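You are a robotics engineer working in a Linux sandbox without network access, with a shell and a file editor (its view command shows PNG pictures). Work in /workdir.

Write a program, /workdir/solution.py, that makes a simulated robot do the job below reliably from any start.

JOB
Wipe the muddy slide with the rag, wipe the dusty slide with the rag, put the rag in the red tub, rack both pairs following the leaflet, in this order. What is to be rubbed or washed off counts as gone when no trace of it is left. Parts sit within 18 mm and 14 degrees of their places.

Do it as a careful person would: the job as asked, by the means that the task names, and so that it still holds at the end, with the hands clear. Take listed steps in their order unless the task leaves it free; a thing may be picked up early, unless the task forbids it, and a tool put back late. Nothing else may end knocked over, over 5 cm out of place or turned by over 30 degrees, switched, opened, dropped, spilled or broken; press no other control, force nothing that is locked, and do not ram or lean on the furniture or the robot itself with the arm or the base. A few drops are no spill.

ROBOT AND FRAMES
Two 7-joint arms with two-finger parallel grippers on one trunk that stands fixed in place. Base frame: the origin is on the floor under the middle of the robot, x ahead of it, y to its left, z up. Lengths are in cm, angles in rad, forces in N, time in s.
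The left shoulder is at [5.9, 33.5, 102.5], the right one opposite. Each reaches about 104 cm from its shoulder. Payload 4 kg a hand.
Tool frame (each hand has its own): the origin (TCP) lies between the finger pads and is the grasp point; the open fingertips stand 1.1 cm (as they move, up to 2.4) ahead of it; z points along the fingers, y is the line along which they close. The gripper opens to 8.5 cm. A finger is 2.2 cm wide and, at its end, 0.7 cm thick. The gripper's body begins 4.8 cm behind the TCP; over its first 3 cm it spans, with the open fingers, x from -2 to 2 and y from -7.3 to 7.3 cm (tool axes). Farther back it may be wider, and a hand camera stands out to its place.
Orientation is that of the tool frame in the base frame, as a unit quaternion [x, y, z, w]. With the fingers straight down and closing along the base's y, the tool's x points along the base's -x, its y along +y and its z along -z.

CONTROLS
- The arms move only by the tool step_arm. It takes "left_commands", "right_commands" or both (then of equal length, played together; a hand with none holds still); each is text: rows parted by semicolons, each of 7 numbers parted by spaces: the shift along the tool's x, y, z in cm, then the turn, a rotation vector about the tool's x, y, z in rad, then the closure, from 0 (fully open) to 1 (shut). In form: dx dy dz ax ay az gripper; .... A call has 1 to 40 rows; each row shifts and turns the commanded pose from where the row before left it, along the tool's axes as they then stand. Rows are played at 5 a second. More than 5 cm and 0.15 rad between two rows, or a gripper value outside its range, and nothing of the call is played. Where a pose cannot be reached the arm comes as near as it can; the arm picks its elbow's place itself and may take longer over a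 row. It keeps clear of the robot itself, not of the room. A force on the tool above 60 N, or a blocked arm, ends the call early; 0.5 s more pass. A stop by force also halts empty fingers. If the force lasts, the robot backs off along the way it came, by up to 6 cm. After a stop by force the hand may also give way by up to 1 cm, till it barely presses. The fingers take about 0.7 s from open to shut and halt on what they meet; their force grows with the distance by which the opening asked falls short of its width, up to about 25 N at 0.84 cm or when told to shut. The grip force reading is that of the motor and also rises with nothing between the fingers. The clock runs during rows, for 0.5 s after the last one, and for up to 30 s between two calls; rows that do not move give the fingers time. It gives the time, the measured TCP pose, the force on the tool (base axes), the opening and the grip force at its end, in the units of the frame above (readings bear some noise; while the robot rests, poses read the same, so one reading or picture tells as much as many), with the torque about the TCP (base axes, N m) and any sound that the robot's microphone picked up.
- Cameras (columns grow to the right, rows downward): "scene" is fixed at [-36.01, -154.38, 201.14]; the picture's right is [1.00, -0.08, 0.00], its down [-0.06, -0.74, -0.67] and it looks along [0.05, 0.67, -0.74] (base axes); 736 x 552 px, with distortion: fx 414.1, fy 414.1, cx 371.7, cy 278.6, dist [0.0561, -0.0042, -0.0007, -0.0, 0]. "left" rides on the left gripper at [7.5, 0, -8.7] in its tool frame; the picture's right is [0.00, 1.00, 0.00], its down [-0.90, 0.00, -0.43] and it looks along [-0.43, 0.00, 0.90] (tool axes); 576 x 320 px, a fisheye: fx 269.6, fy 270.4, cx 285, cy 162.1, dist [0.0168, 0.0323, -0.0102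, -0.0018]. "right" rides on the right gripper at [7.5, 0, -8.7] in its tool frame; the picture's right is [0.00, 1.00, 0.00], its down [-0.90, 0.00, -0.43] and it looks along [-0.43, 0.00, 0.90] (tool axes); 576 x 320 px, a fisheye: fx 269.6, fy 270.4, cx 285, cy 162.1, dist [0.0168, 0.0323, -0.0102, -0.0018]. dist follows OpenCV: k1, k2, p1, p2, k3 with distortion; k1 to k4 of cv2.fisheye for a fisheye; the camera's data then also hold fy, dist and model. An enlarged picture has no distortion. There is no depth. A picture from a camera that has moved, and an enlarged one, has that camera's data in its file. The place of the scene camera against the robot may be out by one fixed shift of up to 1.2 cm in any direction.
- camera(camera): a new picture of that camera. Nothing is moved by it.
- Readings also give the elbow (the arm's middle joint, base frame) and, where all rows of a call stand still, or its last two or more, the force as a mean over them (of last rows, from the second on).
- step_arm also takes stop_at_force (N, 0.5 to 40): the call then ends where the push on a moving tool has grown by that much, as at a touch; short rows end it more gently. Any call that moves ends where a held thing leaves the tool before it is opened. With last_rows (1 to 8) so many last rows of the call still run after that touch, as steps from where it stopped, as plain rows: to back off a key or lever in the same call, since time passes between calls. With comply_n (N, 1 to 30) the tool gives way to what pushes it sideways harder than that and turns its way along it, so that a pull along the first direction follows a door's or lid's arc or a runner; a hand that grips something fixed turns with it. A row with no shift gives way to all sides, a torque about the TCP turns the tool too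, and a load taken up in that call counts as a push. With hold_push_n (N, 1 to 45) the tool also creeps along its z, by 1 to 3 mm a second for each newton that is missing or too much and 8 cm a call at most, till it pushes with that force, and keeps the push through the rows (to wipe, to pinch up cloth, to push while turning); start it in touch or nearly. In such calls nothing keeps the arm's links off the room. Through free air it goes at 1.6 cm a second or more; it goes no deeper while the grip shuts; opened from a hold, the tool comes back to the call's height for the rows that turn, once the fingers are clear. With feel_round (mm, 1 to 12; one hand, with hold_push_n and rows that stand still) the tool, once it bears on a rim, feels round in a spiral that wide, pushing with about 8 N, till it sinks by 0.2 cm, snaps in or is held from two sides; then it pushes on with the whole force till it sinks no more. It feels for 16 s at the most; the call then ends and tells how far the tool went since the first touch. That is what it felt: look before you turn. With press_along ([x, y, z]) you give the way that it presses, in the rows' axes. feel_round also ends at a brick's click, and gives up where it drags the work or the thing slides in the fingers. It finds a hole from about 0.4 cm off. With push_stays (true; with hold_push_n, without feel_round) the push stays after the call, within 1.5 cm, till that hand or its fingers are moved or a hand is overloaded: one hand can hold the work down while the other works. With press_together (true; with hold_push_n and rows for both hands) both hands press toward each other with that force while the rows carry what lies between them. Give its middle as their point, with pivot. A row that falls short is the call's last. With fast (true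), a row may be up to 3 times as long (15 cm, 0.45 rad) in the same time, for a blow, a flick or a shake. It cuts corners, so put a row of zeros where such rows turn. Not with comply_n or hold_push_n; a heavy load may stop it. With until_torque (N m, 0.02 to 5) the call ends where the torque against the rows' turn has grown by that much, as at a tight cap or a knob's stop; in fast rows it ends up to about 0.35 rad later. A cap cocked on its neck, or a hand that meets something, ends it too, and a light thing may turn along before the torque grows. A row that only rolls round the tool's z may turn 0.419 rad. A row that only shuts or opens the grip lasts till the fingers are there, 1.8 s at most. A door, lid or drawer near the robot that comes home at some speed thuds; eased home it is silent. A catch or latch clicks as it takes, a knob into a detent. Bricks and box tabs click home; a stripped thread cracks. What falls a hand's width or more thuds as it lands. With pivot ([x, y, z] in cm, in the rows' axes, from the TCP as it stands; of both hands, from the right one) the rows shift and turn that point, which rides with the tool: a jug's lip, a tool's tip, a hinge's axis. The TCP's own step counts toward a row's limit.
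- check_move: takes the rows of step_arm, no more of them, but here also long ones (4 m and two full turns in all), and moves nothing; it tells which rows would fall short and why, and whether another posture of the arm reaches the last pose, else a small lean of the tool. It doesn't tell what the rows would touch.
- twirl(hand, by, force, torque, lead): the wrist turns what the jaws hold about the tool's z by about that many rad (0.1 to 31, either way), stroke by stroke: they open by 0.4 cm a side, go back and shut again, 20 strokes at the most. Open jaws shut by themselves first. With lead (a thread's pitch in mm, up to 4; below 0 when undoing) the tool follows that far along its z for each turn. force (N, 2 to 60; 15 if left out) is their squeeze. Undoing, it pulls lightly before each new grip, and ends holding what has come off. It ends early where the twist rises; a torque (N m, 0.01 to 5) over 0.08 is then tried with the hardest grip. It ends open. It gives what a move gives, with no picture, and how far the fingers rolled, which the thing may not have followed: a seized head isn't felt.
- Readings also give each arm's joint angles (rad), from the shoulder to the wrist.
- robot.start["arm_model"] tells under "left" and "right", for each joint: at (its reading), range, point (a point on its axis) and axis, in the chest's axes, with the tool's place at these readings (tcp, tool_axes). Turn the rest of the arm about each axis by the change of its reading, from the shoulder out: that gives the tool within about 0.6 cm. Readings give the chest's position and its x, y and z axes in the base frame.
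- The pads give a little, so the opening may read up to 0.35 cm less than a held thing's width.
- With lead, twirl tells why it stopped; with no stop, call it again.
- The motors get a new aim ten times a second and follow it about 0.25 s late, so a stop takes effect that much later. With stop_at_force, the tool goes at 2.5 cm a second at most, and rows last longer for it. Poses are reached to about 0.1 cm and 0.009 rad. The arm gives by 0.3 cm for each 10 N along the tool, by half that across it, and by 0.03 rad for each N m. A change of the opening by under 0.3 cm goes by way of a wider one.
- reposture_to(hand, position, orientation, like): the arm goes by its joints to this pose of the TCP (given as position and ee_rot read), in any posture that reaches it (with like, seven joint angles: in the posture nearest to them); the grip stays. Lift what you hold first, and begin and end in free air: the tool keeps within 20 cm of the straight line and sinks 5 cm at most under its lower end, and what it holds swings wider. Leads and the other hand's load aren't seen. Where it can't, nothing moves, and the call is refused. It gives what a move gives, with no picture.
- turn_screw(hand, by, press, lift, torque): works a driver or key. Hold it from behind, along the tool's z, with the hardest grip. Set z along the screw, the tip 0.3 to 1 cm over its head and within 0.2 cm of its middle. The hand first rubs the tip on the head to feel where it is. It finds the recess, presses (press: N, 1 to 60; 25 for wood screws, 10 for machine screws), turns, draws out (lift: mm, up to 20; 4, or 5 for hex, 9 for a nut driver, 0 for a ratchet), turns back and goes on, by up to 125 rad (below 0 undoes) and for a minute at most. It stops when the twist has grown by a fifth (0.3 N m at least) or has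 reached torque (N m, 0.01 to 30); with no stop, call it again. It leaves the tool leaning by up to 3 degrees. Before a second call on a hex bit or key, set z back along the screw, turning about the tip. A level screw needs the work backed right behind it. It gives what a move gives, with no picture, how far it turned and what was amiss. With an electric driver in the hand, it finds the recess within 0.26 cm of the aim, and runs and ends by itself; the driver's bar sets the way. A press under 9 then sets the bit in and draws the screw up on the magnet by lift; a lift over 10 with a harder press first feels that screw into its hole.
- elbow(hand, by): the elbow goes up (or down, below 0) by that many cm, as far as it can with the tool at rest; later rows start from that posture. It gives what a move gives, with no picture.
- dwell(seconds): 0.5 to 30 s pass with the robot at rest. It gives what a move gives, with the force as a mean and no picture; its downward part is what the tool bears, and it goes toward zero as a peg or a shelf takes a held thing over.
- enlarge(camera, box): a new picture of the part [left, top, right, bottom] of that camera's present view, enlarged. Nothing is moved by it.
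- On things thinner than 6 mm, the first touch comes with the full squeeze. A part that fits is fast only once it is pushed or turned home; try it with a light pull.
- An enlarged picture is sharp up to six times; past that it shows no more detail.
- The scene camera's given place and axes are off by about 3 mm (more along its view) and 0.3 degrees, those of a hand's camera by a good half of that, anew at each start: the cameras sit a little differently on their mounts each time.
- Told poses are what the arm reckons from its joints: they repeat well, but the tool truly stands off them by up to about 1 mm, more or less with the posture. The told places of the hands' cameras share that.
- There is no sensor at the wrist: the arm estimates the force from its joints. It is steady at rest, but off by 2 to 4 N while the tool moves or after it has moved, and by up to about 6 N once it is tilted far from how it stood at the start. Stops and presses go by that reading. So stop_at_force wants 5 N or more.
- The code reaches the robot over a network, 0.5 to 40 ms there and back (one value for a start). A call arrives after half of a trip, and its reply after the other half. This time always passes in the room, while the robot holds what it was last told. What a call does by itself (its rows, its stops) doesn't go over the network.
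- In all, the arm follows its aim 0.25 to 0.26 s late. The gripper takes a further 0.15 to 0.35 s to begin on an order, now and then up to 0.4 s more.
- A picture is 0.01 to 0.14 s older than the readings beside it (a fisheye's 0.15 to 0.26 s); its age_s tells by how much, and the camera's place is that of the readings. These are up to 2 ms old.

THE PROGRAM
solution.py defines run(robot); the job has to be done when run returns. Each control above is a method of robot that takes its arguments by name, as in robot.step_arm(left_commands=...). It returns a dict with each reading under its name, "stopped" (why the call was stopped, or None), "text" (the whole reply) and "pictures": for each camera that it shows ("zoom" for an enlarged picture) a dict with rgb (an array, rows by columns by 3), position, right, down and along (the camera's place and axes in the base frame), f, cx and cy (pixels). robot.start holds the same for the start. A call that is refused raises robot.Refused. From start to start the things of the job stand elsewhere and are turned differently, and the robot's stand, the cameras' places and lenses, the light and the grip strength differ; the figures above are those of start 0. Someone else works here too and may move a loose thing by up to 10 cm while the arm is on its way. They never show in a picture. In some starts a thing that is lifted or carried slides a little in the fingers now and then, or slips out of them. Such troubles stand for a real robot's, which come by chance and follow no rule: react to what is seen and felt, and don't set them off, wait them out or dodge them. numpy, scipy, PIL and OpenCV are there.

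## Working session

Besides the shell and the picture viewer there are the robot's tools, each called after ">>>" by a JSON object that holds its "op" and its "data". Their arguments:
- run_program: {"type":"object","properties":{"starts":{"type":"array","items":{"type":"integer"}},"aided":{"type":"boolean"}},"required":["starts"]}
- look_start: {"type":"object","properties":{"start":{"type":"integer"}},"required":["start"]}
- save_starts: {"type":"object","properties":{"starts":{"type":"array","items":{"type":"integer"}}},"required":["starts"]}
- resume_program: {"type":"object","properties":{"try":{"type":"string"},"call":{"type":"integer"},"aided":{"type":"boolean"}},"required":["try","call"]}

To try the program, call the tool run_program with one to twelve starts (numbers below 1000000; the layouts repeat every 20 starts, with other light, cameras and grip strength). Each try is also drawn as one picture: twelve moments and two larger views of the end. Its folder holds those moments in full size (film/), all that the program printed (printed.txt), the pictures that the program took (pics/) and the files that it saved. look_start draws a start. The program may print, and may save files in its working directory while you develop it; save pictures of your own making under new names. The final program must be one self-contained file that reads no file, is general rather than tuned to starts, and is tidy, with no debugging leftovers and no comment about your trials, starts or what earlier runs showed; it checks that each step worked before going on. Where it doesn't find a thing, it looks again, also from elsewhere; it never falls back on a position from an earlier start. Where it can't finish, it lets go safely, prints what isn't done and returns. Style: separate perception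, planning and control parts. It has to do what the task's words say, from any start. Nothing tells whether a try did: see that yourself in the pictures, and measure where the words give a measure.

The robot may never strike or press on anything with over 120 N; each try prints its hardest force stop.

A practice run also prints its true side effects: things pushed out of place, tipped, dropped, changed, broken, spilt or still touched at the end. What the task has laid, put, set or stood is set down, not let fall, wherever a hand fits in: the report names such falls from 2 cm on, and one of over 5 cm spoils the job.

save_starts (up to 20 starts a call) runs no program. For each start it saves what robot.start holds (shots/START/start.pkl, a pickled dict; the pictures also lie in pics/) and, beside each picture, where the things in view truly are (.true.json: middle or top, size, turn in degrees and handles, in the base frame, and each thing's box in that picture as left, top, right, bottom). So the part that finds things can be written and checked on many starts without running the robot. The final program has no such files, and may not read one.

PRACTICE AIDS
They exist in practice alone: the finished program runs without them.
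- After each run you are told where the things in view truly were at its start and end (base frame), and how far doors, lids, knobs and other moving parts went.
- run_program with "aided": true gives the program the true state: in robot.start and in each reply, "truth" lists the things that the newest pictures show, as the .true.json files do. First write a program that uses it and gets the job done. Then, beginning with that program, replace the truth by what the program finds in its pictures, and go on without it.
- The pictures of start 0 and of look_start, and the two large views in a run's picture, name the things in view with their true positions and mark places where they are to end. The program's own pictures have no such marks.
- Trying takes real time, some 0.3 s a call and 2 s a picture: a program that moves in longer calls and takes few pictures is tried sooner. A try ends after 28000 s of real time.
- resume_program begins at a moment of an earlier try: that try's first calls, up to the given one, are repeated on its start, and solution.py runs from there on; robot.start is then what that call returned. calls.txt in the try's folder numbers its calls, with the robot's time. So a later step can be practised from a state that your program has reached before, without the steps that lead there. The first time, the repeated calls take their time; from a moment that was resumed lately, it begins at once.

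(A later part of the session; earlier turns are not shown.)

```bash
cd /workdir/dev && cat t27.py; ls ../runs/022_start15413 ../runs/022_start15413/film; ls ../runs/022_start15413/pics | grep png | tail -15
python - <<'E'
import numpy as np
D={14312:((76.5,-12),[(74.8,30.8,-1),(74.7,22.7,0),(75.1,14.3,0),(75.1,6.2,0)]),
15413:((71.5,-12),[(69.6,31,-1),(69.9,22.9,0),(69.9,14.3,-1),(69.8,6.2,0)]),
16514:((71.5,-27),[(69.6,16,0),(70,7.9,0),(69.7,-.6,0),(69.7,-8.6,0)]),
17615:((76.5,-27),[(74.8,16,0),(74.7,8,0),(74.8,-.7,-1),(74.9,-8.6,0)]),
18716:((76.5,-27),[(74.7,16.1,-1),(75.1,7.7,0),(74.8,-.5,0),(75,-8.7,0)]),
19817:((76.5,-22),[(74.3,20.7,1),(74.7,12.8,0),(75.6,4.3,0),(75.1,-3.6,0)]),
20918:((76.5,-27),[(74.3,16,-1),(74.7,7.8,0),(75.1,-.7,1),(75,-8.5,0)]),
22019:((71.5,-12),[(69.8,30.8,-1),(69.8,22.8,1),(70,14.3,-1),(69.9,6.4,1)]),
23120:((81.5,-32),[(79.4,11,1),(79.9,2.6,0),(80.2,-5.8,0),(79,-13.7,3)]),
24221:((76.5,-32),[(74.6,11.2,0),(74.9,2.6,0),(74.4,-5.6,0),(74.7,-13.3,0)]),
25322:((71.5,-22),[(69.1,21,0),(69.8,12.9,0),(70.3,4.4,-1),(69.7,-3.5,1)]),
26423:((76.5,-27),[(74.9,15.7,-1),(74.6,8.1,0),(75.1,-1,-1),(75.3,-8.7,2)])}
S=[(-1.35,12.3),(-1.35,4.4),(-1.15,-4.25),(-1.15,-12.2)]
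for k,(t,sh) in D.items():
    c=np.array(t)+[-.5,30.5]
    print(k,[round(float(np.linalg.norm(np.array(s[:2])-c-o)),2) for s,o in zip(sh,S)],max(abs(s[2]) for s in sh))
E
```

```text
from off import *
import sys
r=sys.argv[1]; ims=[];names=[]
for n in sys.argv[2:]:
    for f in glob.glob(f'/workdir/runs/{r}/pics/{int(n):03d}_*.png'):
        ims.append(cv2.imread(f)[...,::-1]); names.append(f.split('/')[-1])
show(ims,3,names)
../runs/022_start15413:
calls.txt
film
film.png
pics
printed.txt
solution.py

../runs/022_start15413/film:
00_0s.png
01_23s.png
02_54s.png
03_74s.png
04_93s.png
05_118s.png
06_148s.png
07_191s.png
08_228s.png
09_269s.png
10_332s.png
11_381s.png
216_zoom.png
217_zoom.png
218_zoom.png
219_zoom.png
221_zoom.png
224_left.png
228_left.png
230_left.png
237_zoom.png
238_zoom.png
239_zoom.png
240_zoom.png
241_zoom.png
243_zoom.png
244_right.png
14312 [0.15, 0.21, 0.25, 0.27] 1
15413 [0.21, 0.25, 0.07, 0.11] 1
16514 [0.21, 0.35, 0.21, 0.18] 0
17615 [0.25, 0.11, 0.07, 0.11] 1
18716 [0.3, 0.49, 0.25, 0.15] 1
19817 [0.36, 0.11, 0.75, 0.27] 1
20918 [0.4, 0.11, 0.25, 0.25] 1
22019 [0.15, 0.18, 0.16, 0.11] 1
23120 [0.32, 0.39, 0.35, 0.85] 3
24221 [0.4, 0.39, 0.47, 0.43] 0
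25322 [0.59, 0.15, 0.47, 0.25] 1
26423 [0.27, 0.21, 0.35, 0.45] 2
```

View /workdir/runs/022_start15413/film.png

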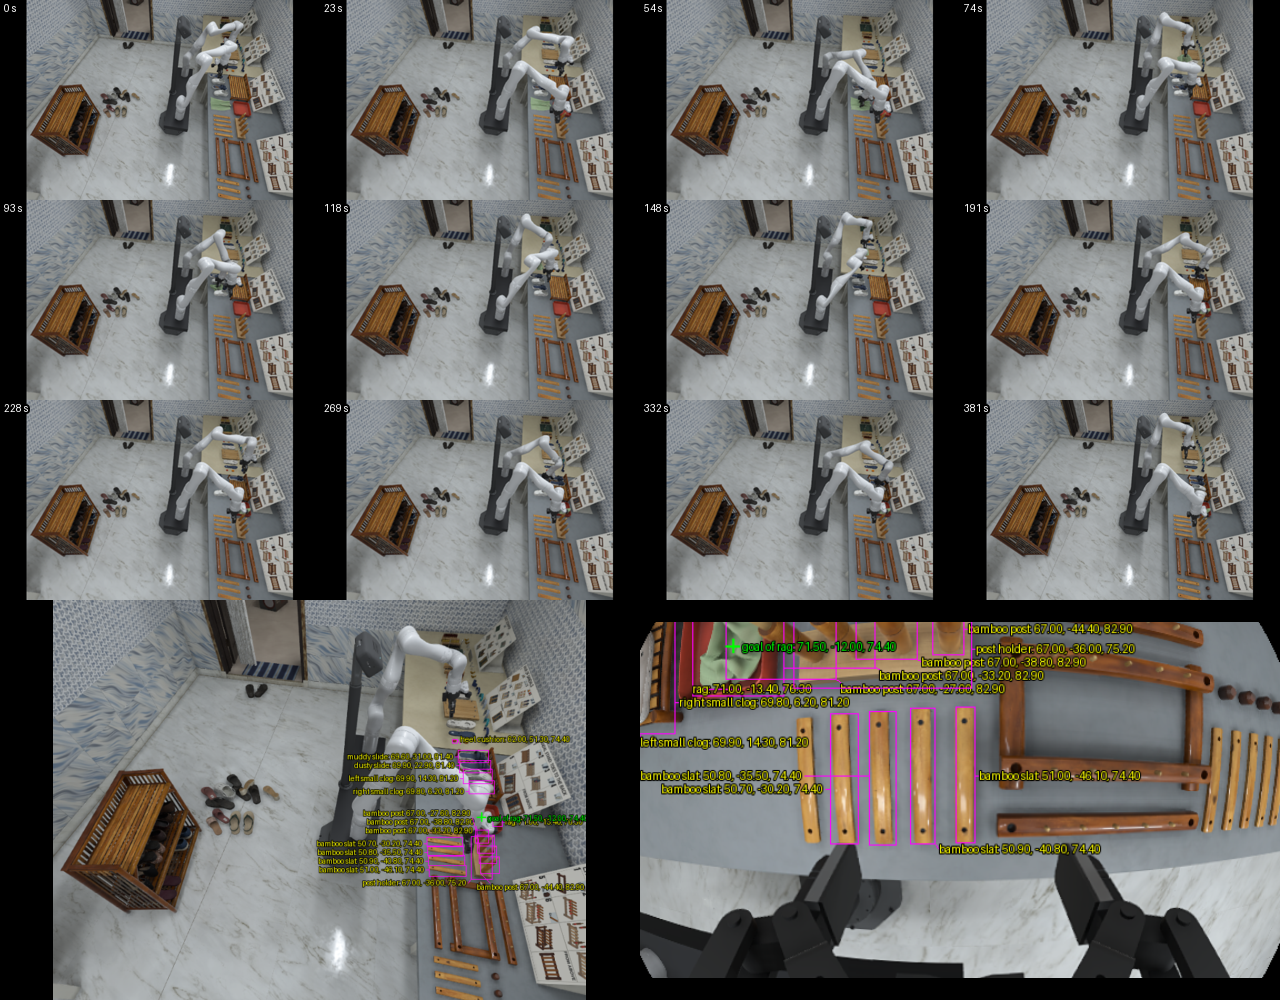

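```bash
cd /workdir && tail -22 runs/022_start15413/calls.txt | cut -c1-150; python - <<'E'
import glob,cv2,numpy as np
S=[14312,15413,16514,17615,18716,19817,20918,22019,23120,24221,25322,26423]
def fit(im,w,h):
    s=min(w/im.shape[1],h/im.shape[0]); im=cv2.resize(im,None,fx=s,fy=s,interpolation=cv2.INTER_AREA)
    o=np.zeros((h,w,3),np.uint8); o[:im.shape[0],:im.shape[1]]=im[:h,:w]; return o
def sheet(ims,n,name):
    rows=[np.hstack(ims[i:i+n]) for i in range(0,len(ims),n)]
    cv2.imwrite(name,np.vstack(rows))
tub=[];stand=[]
for s in S:
    z=sorted(glob.glob(f'runs/022_start{s}/pics/*_zoom.png'))
    for L,f in((tub,z[-1]),(stand,z[-6])):
        im=fit(cv2.imread(f),440,340); cv2.putText(im,str(s),(5,20),0,0.6,(0,255,255),2); L.append(im)
sheet(tub,4,'pics/final_tubs.png'); sheet(stand,4,'pics/final_stands.png')
E
```

```text
189 347.7 s step_arm
190 347.7 s camera
191 350.7 s step_arm
192 352.6 s step_arm
193 352.6 s camera
194 360.8 s step_arm
195 360.8 s camera
196 362.4 s step_arm
197 365.4 s step_arm
198 367.1 s step_arm
199 368.8 s step_arm
200 371.3 s step_arm
201 371.3 s enlarge
202 371.5 s enlarge
203 371.7 s enlarge
204 372.0 s enlarge
205 372.3 s enlarge
206 375.2 s step_arm
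207 375.2 s enlarge
208 375.3 s camera
209 377.7 s step_arm
210 380.5 s step_arm
```

View /workdir/pics/final_tubs.png

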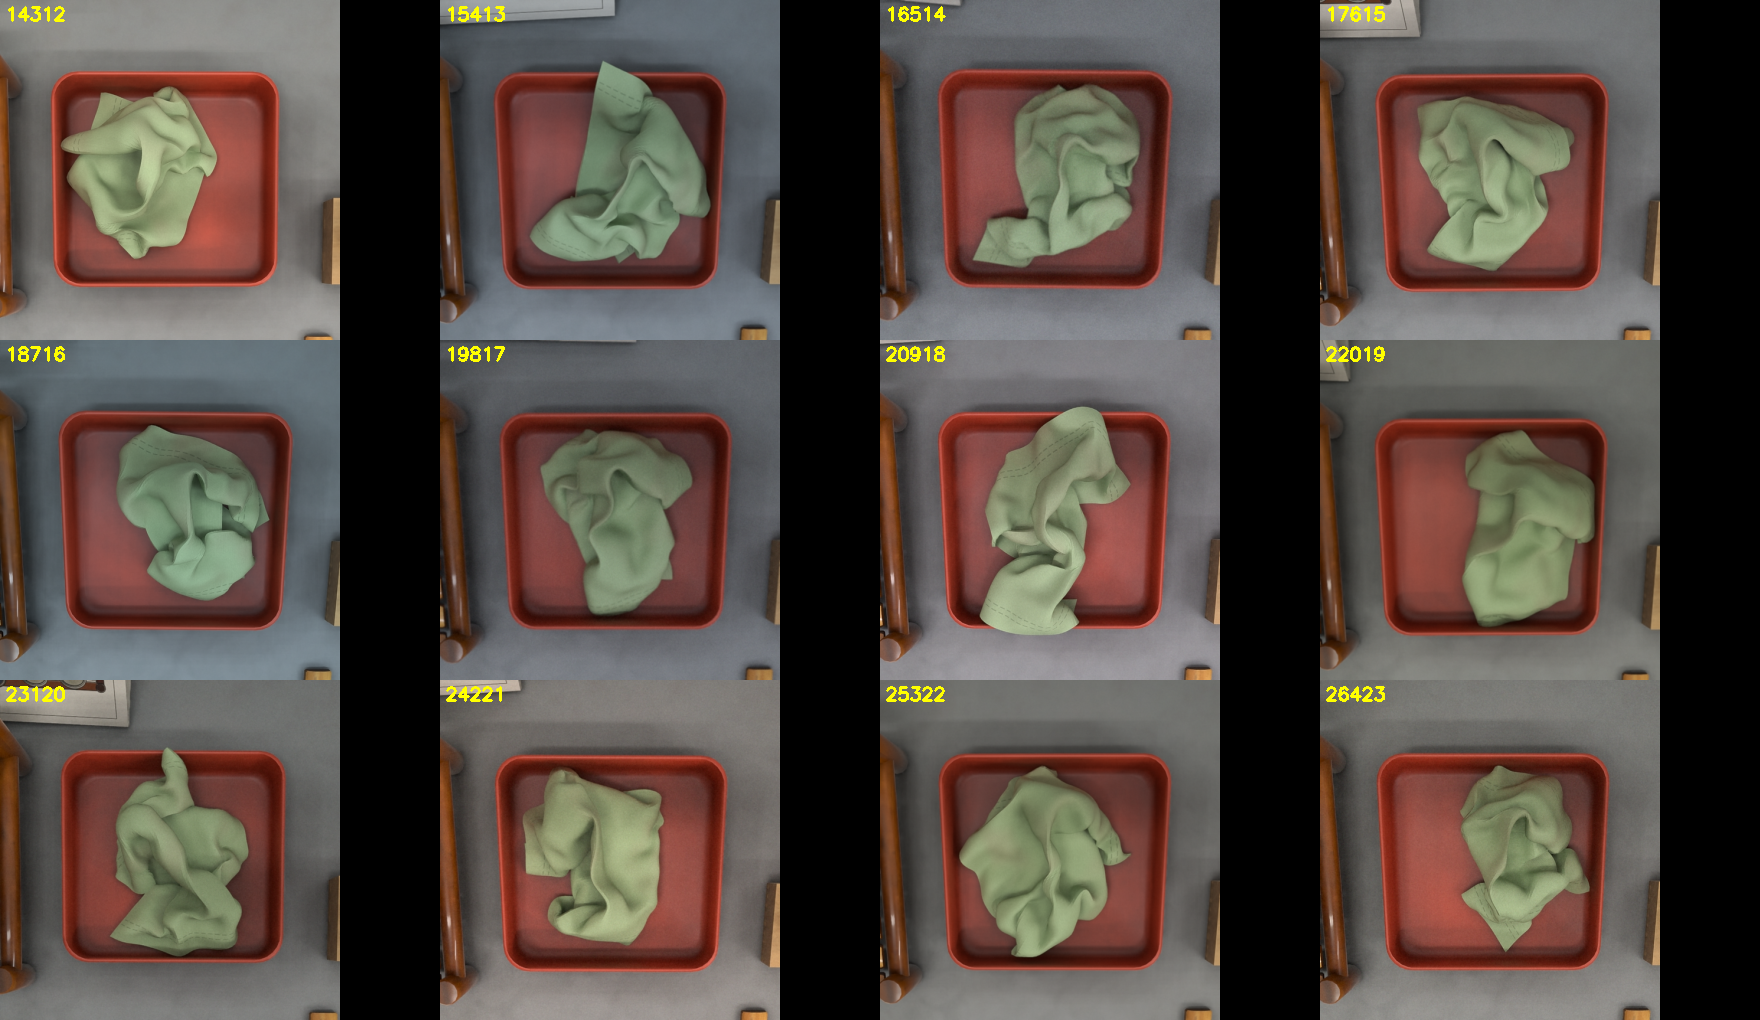

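View /workdir/pics/final_stands.png

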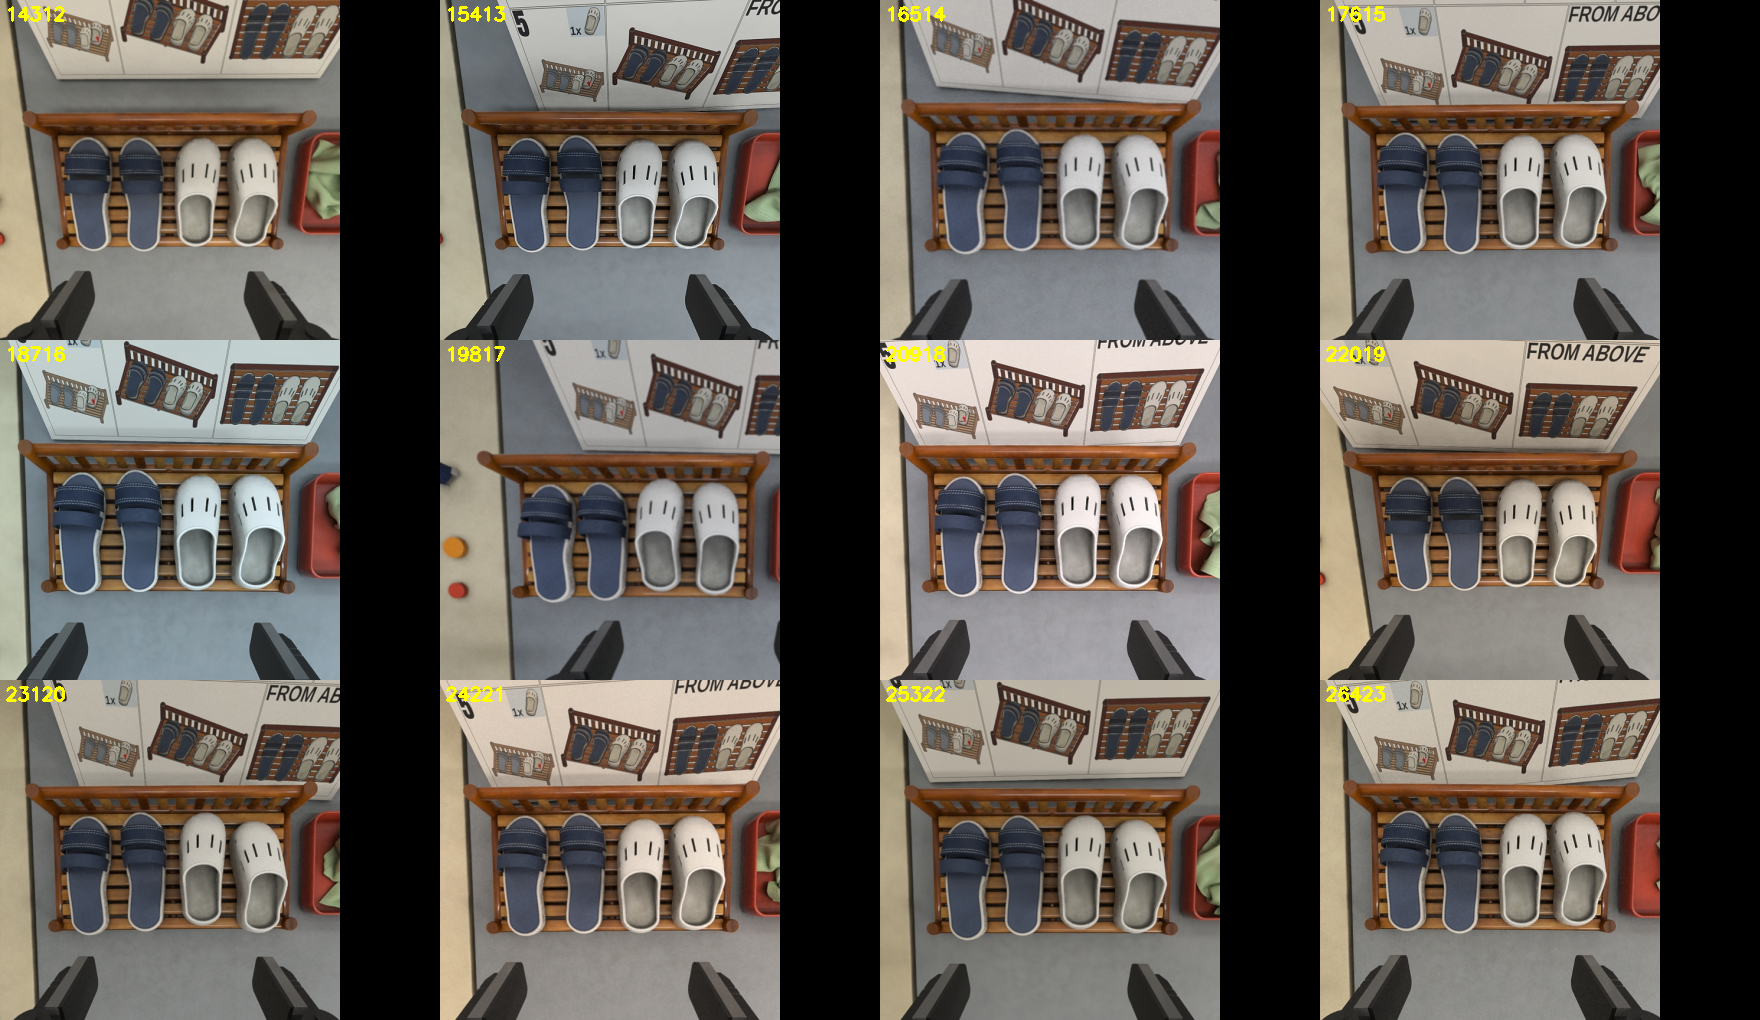

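```bash
cd /workdir && python - <<'E'
import glob,cv2,numpy as np
S=[14312,15413,16514,17615,18716,19817,20918,22019,23120,24221,25322,26423]
def fit(im,w,h):
    s=h/im.shape[0]; im=cv2.resize(im,None,fx=s,fy=s,interpolation=cv2.INTER_AREA)
    x=max(0,(im.shape[1]-w)//2); im=im[:h,x:x+w]
    o=np.zeros((h,w,3),np.uint8); o[:im.shape[0],:im.shape[1]]=im; return o
ims=[]
for s in S:
    z=sorted(glob.glob(f'runs/022_start{s}/pics/*_zoom.png'))[-5:-1]
    def blue(f):
        im=cv2.imread(f).astype(float); h,w,_=im.shape; c=im[h//3:2*h//3,int(w*.45):int(w*.55)]
        return (c[...,0]-c[...,2]).mean()/c.mean()
    for f in sorted(sorted(z,key=blue)[-2:]):
        im=fit(cv2.imread(f),230,400); im=np.clip(im.astype(float)*1.5,0,255).astype(np.uint8)
        cv2.putText(im,str(s),(5,20),0,0.6,(0,255,255),2); ims.append(im)
cv2.imwrite('pics/final_slides.png',np.vstack([np.hstack(ims[i:i+8]) for i in range(0,24,8)]))
E
```

```text
(no output)
```

View /workdir/pics/final_slides.png

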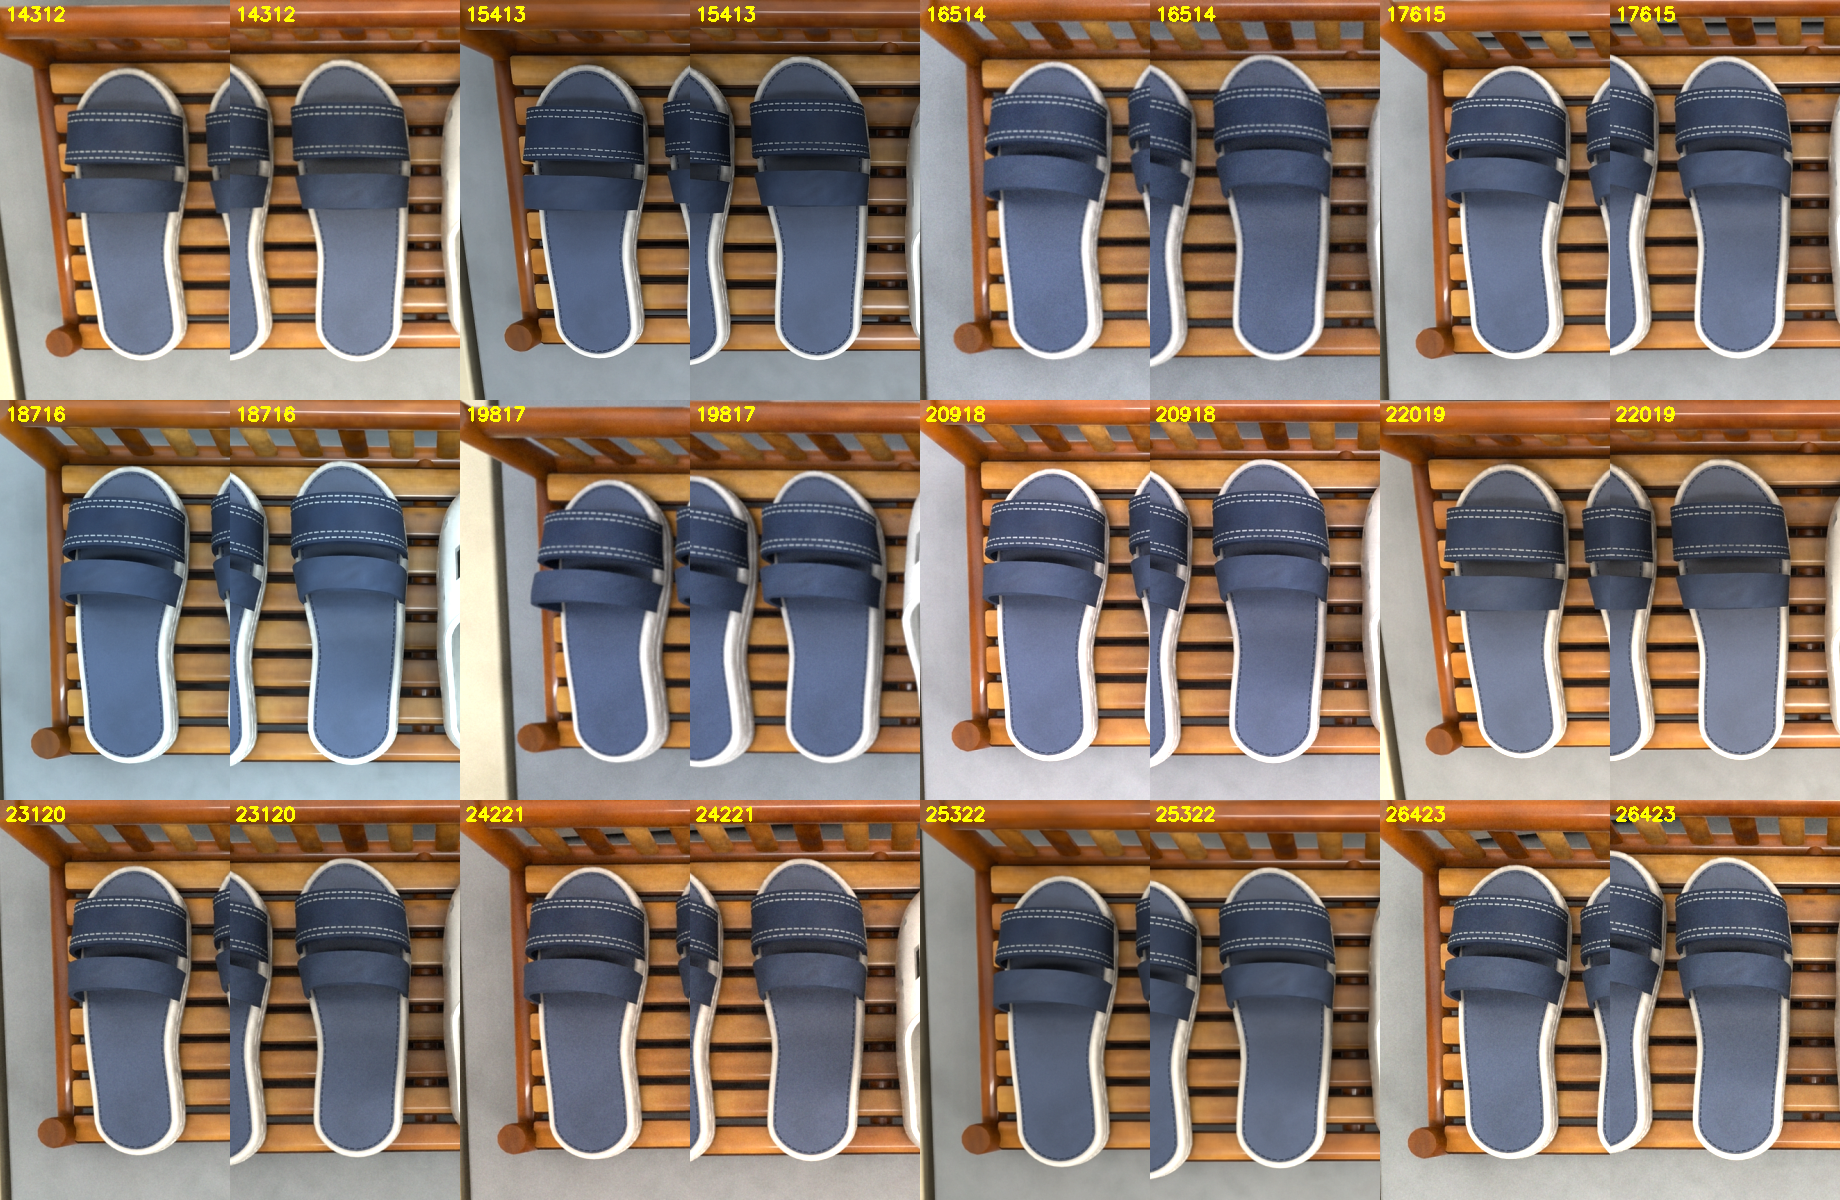

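```bash
cd /workdir && python - <<'E'
import glob,cv2,numpy as np
ims=[]
for s in (18716,25322):
    z=sorted(glob.glob(f'runs/022_start{s}/pics/*_zoom.png'))
    def blue(f):
        im=cv2.imread(f).astype(float); h,w,_=im.shape; c=im[int(h*.45):int(h*.6),int(w*.45):int(w*.55)]
        return c.mean()/im.mean()
    pick=[f for f in z if blue(f)<0.95][:21]
    for f in pick:
        im=cv2.resize(cv2.imread(f),(250,250),interpolation=cv2.INTER_AREA); im=np.clip(im*1.4,0,255).astype(np.uint8)
        cv2.putText(im,f'{s} {f[-12:-9]}',(5,20),0,0.55,(0,255,255),2); ims.append(im)
    ims+= [np.zeros((250,250,3),np.uint8)]*(21-len(pick))
cv2.imwrite('pics/final_before_after.png',np.vstack([np.hstack(ims[i:i+7]) for i in range(0,42,7)]))
E
cmp solution.py runs/022_start14312/solution.py && echo same; cat runs/022_start15413/printed.txt
```

```text
same
While trying to rack the right slide: the shoe slipped out of the left hand
While trying to rack the left clog: the shoe slipped out of the left hand
While trying to rack the left clog: the left clog is no longer under the fingers
While trying to rack the left clog: the left clog has moved
The job is done.
```

View /workdir/pics/final_before_after.png

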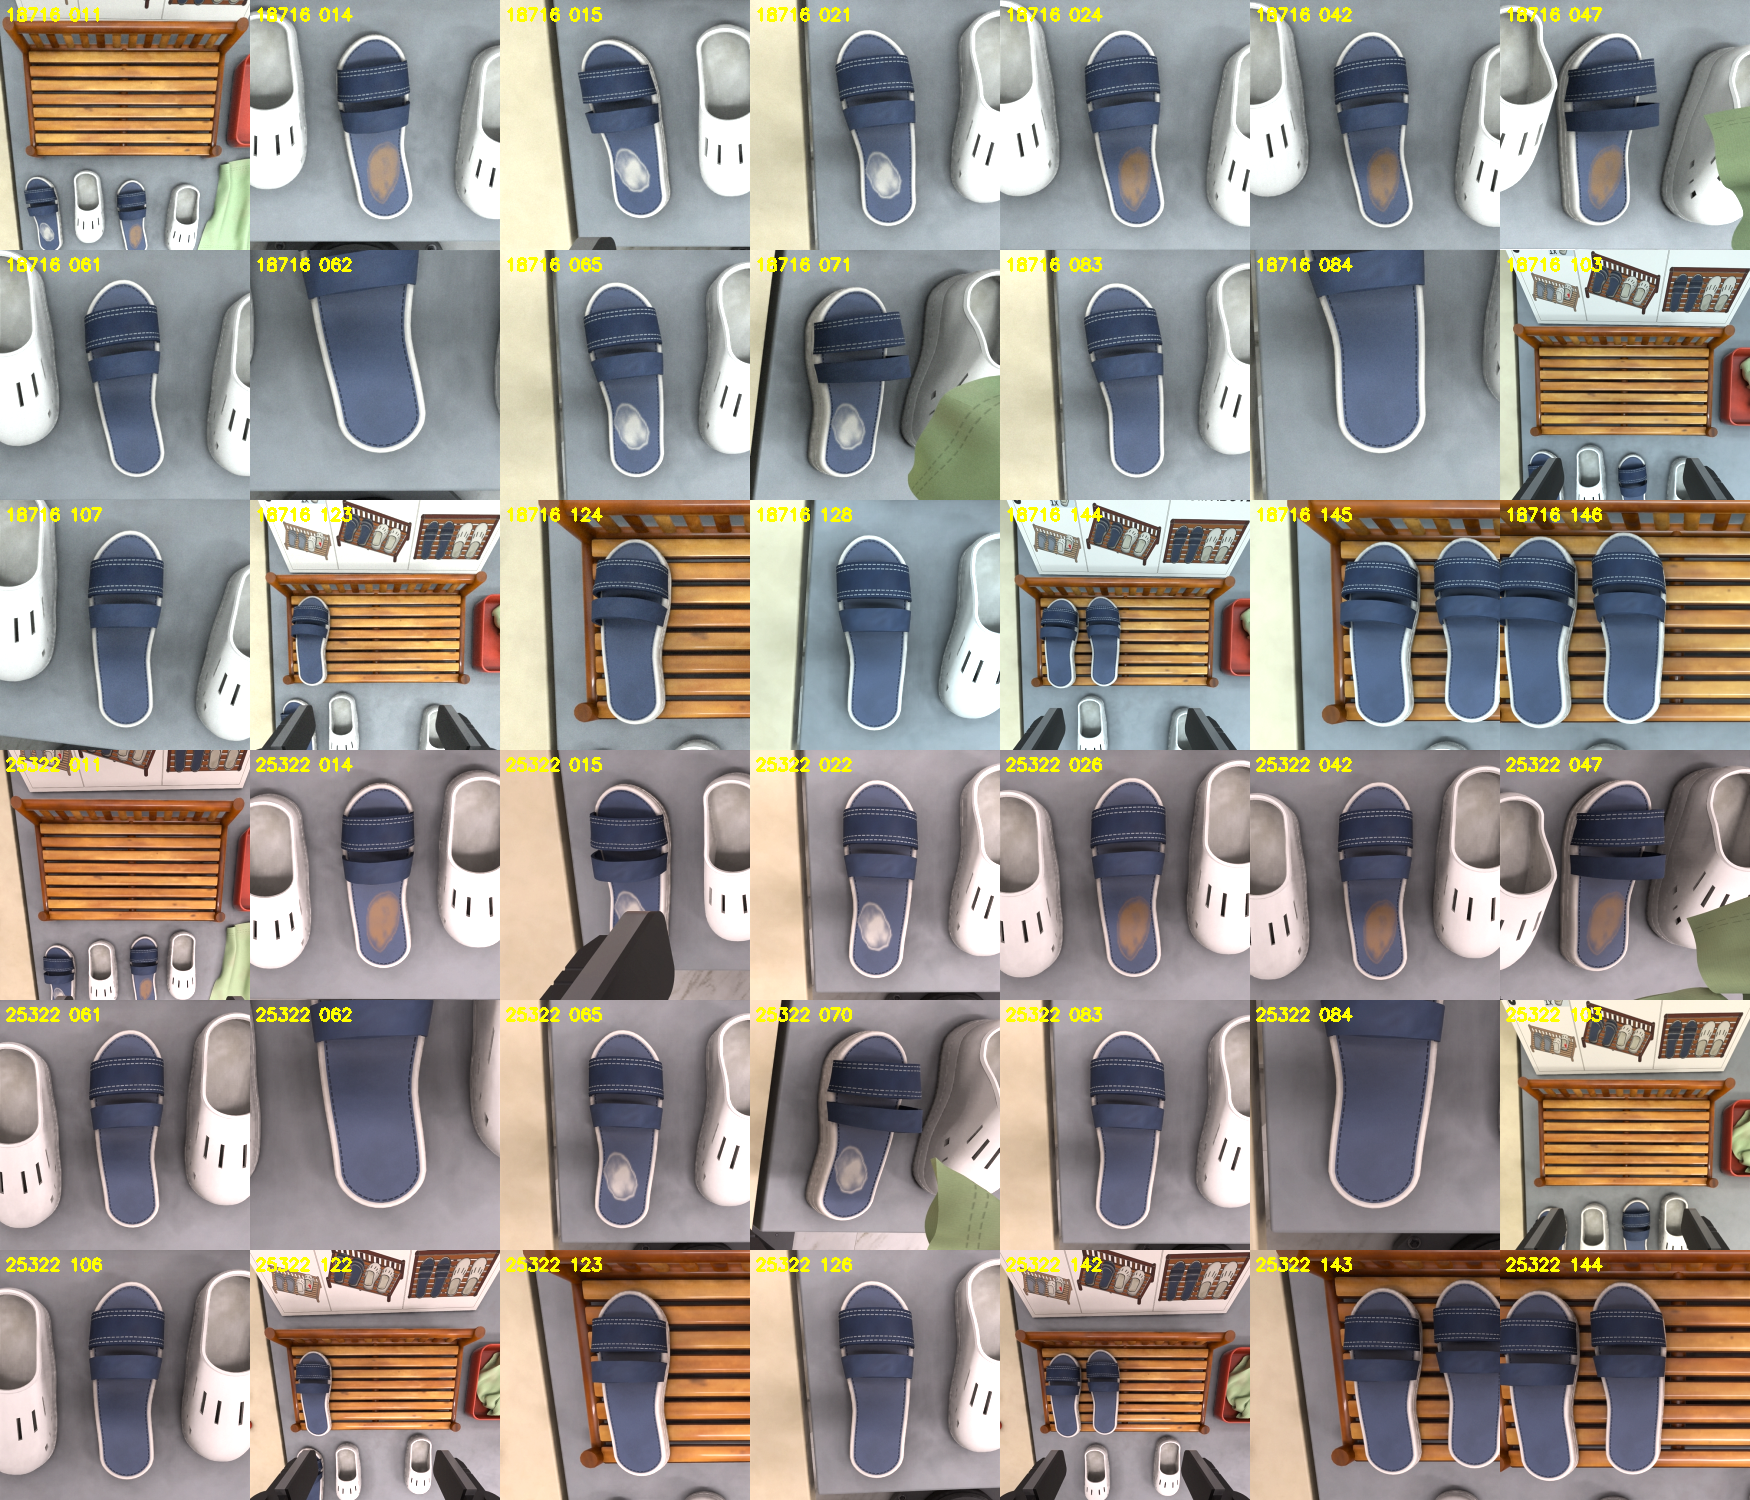

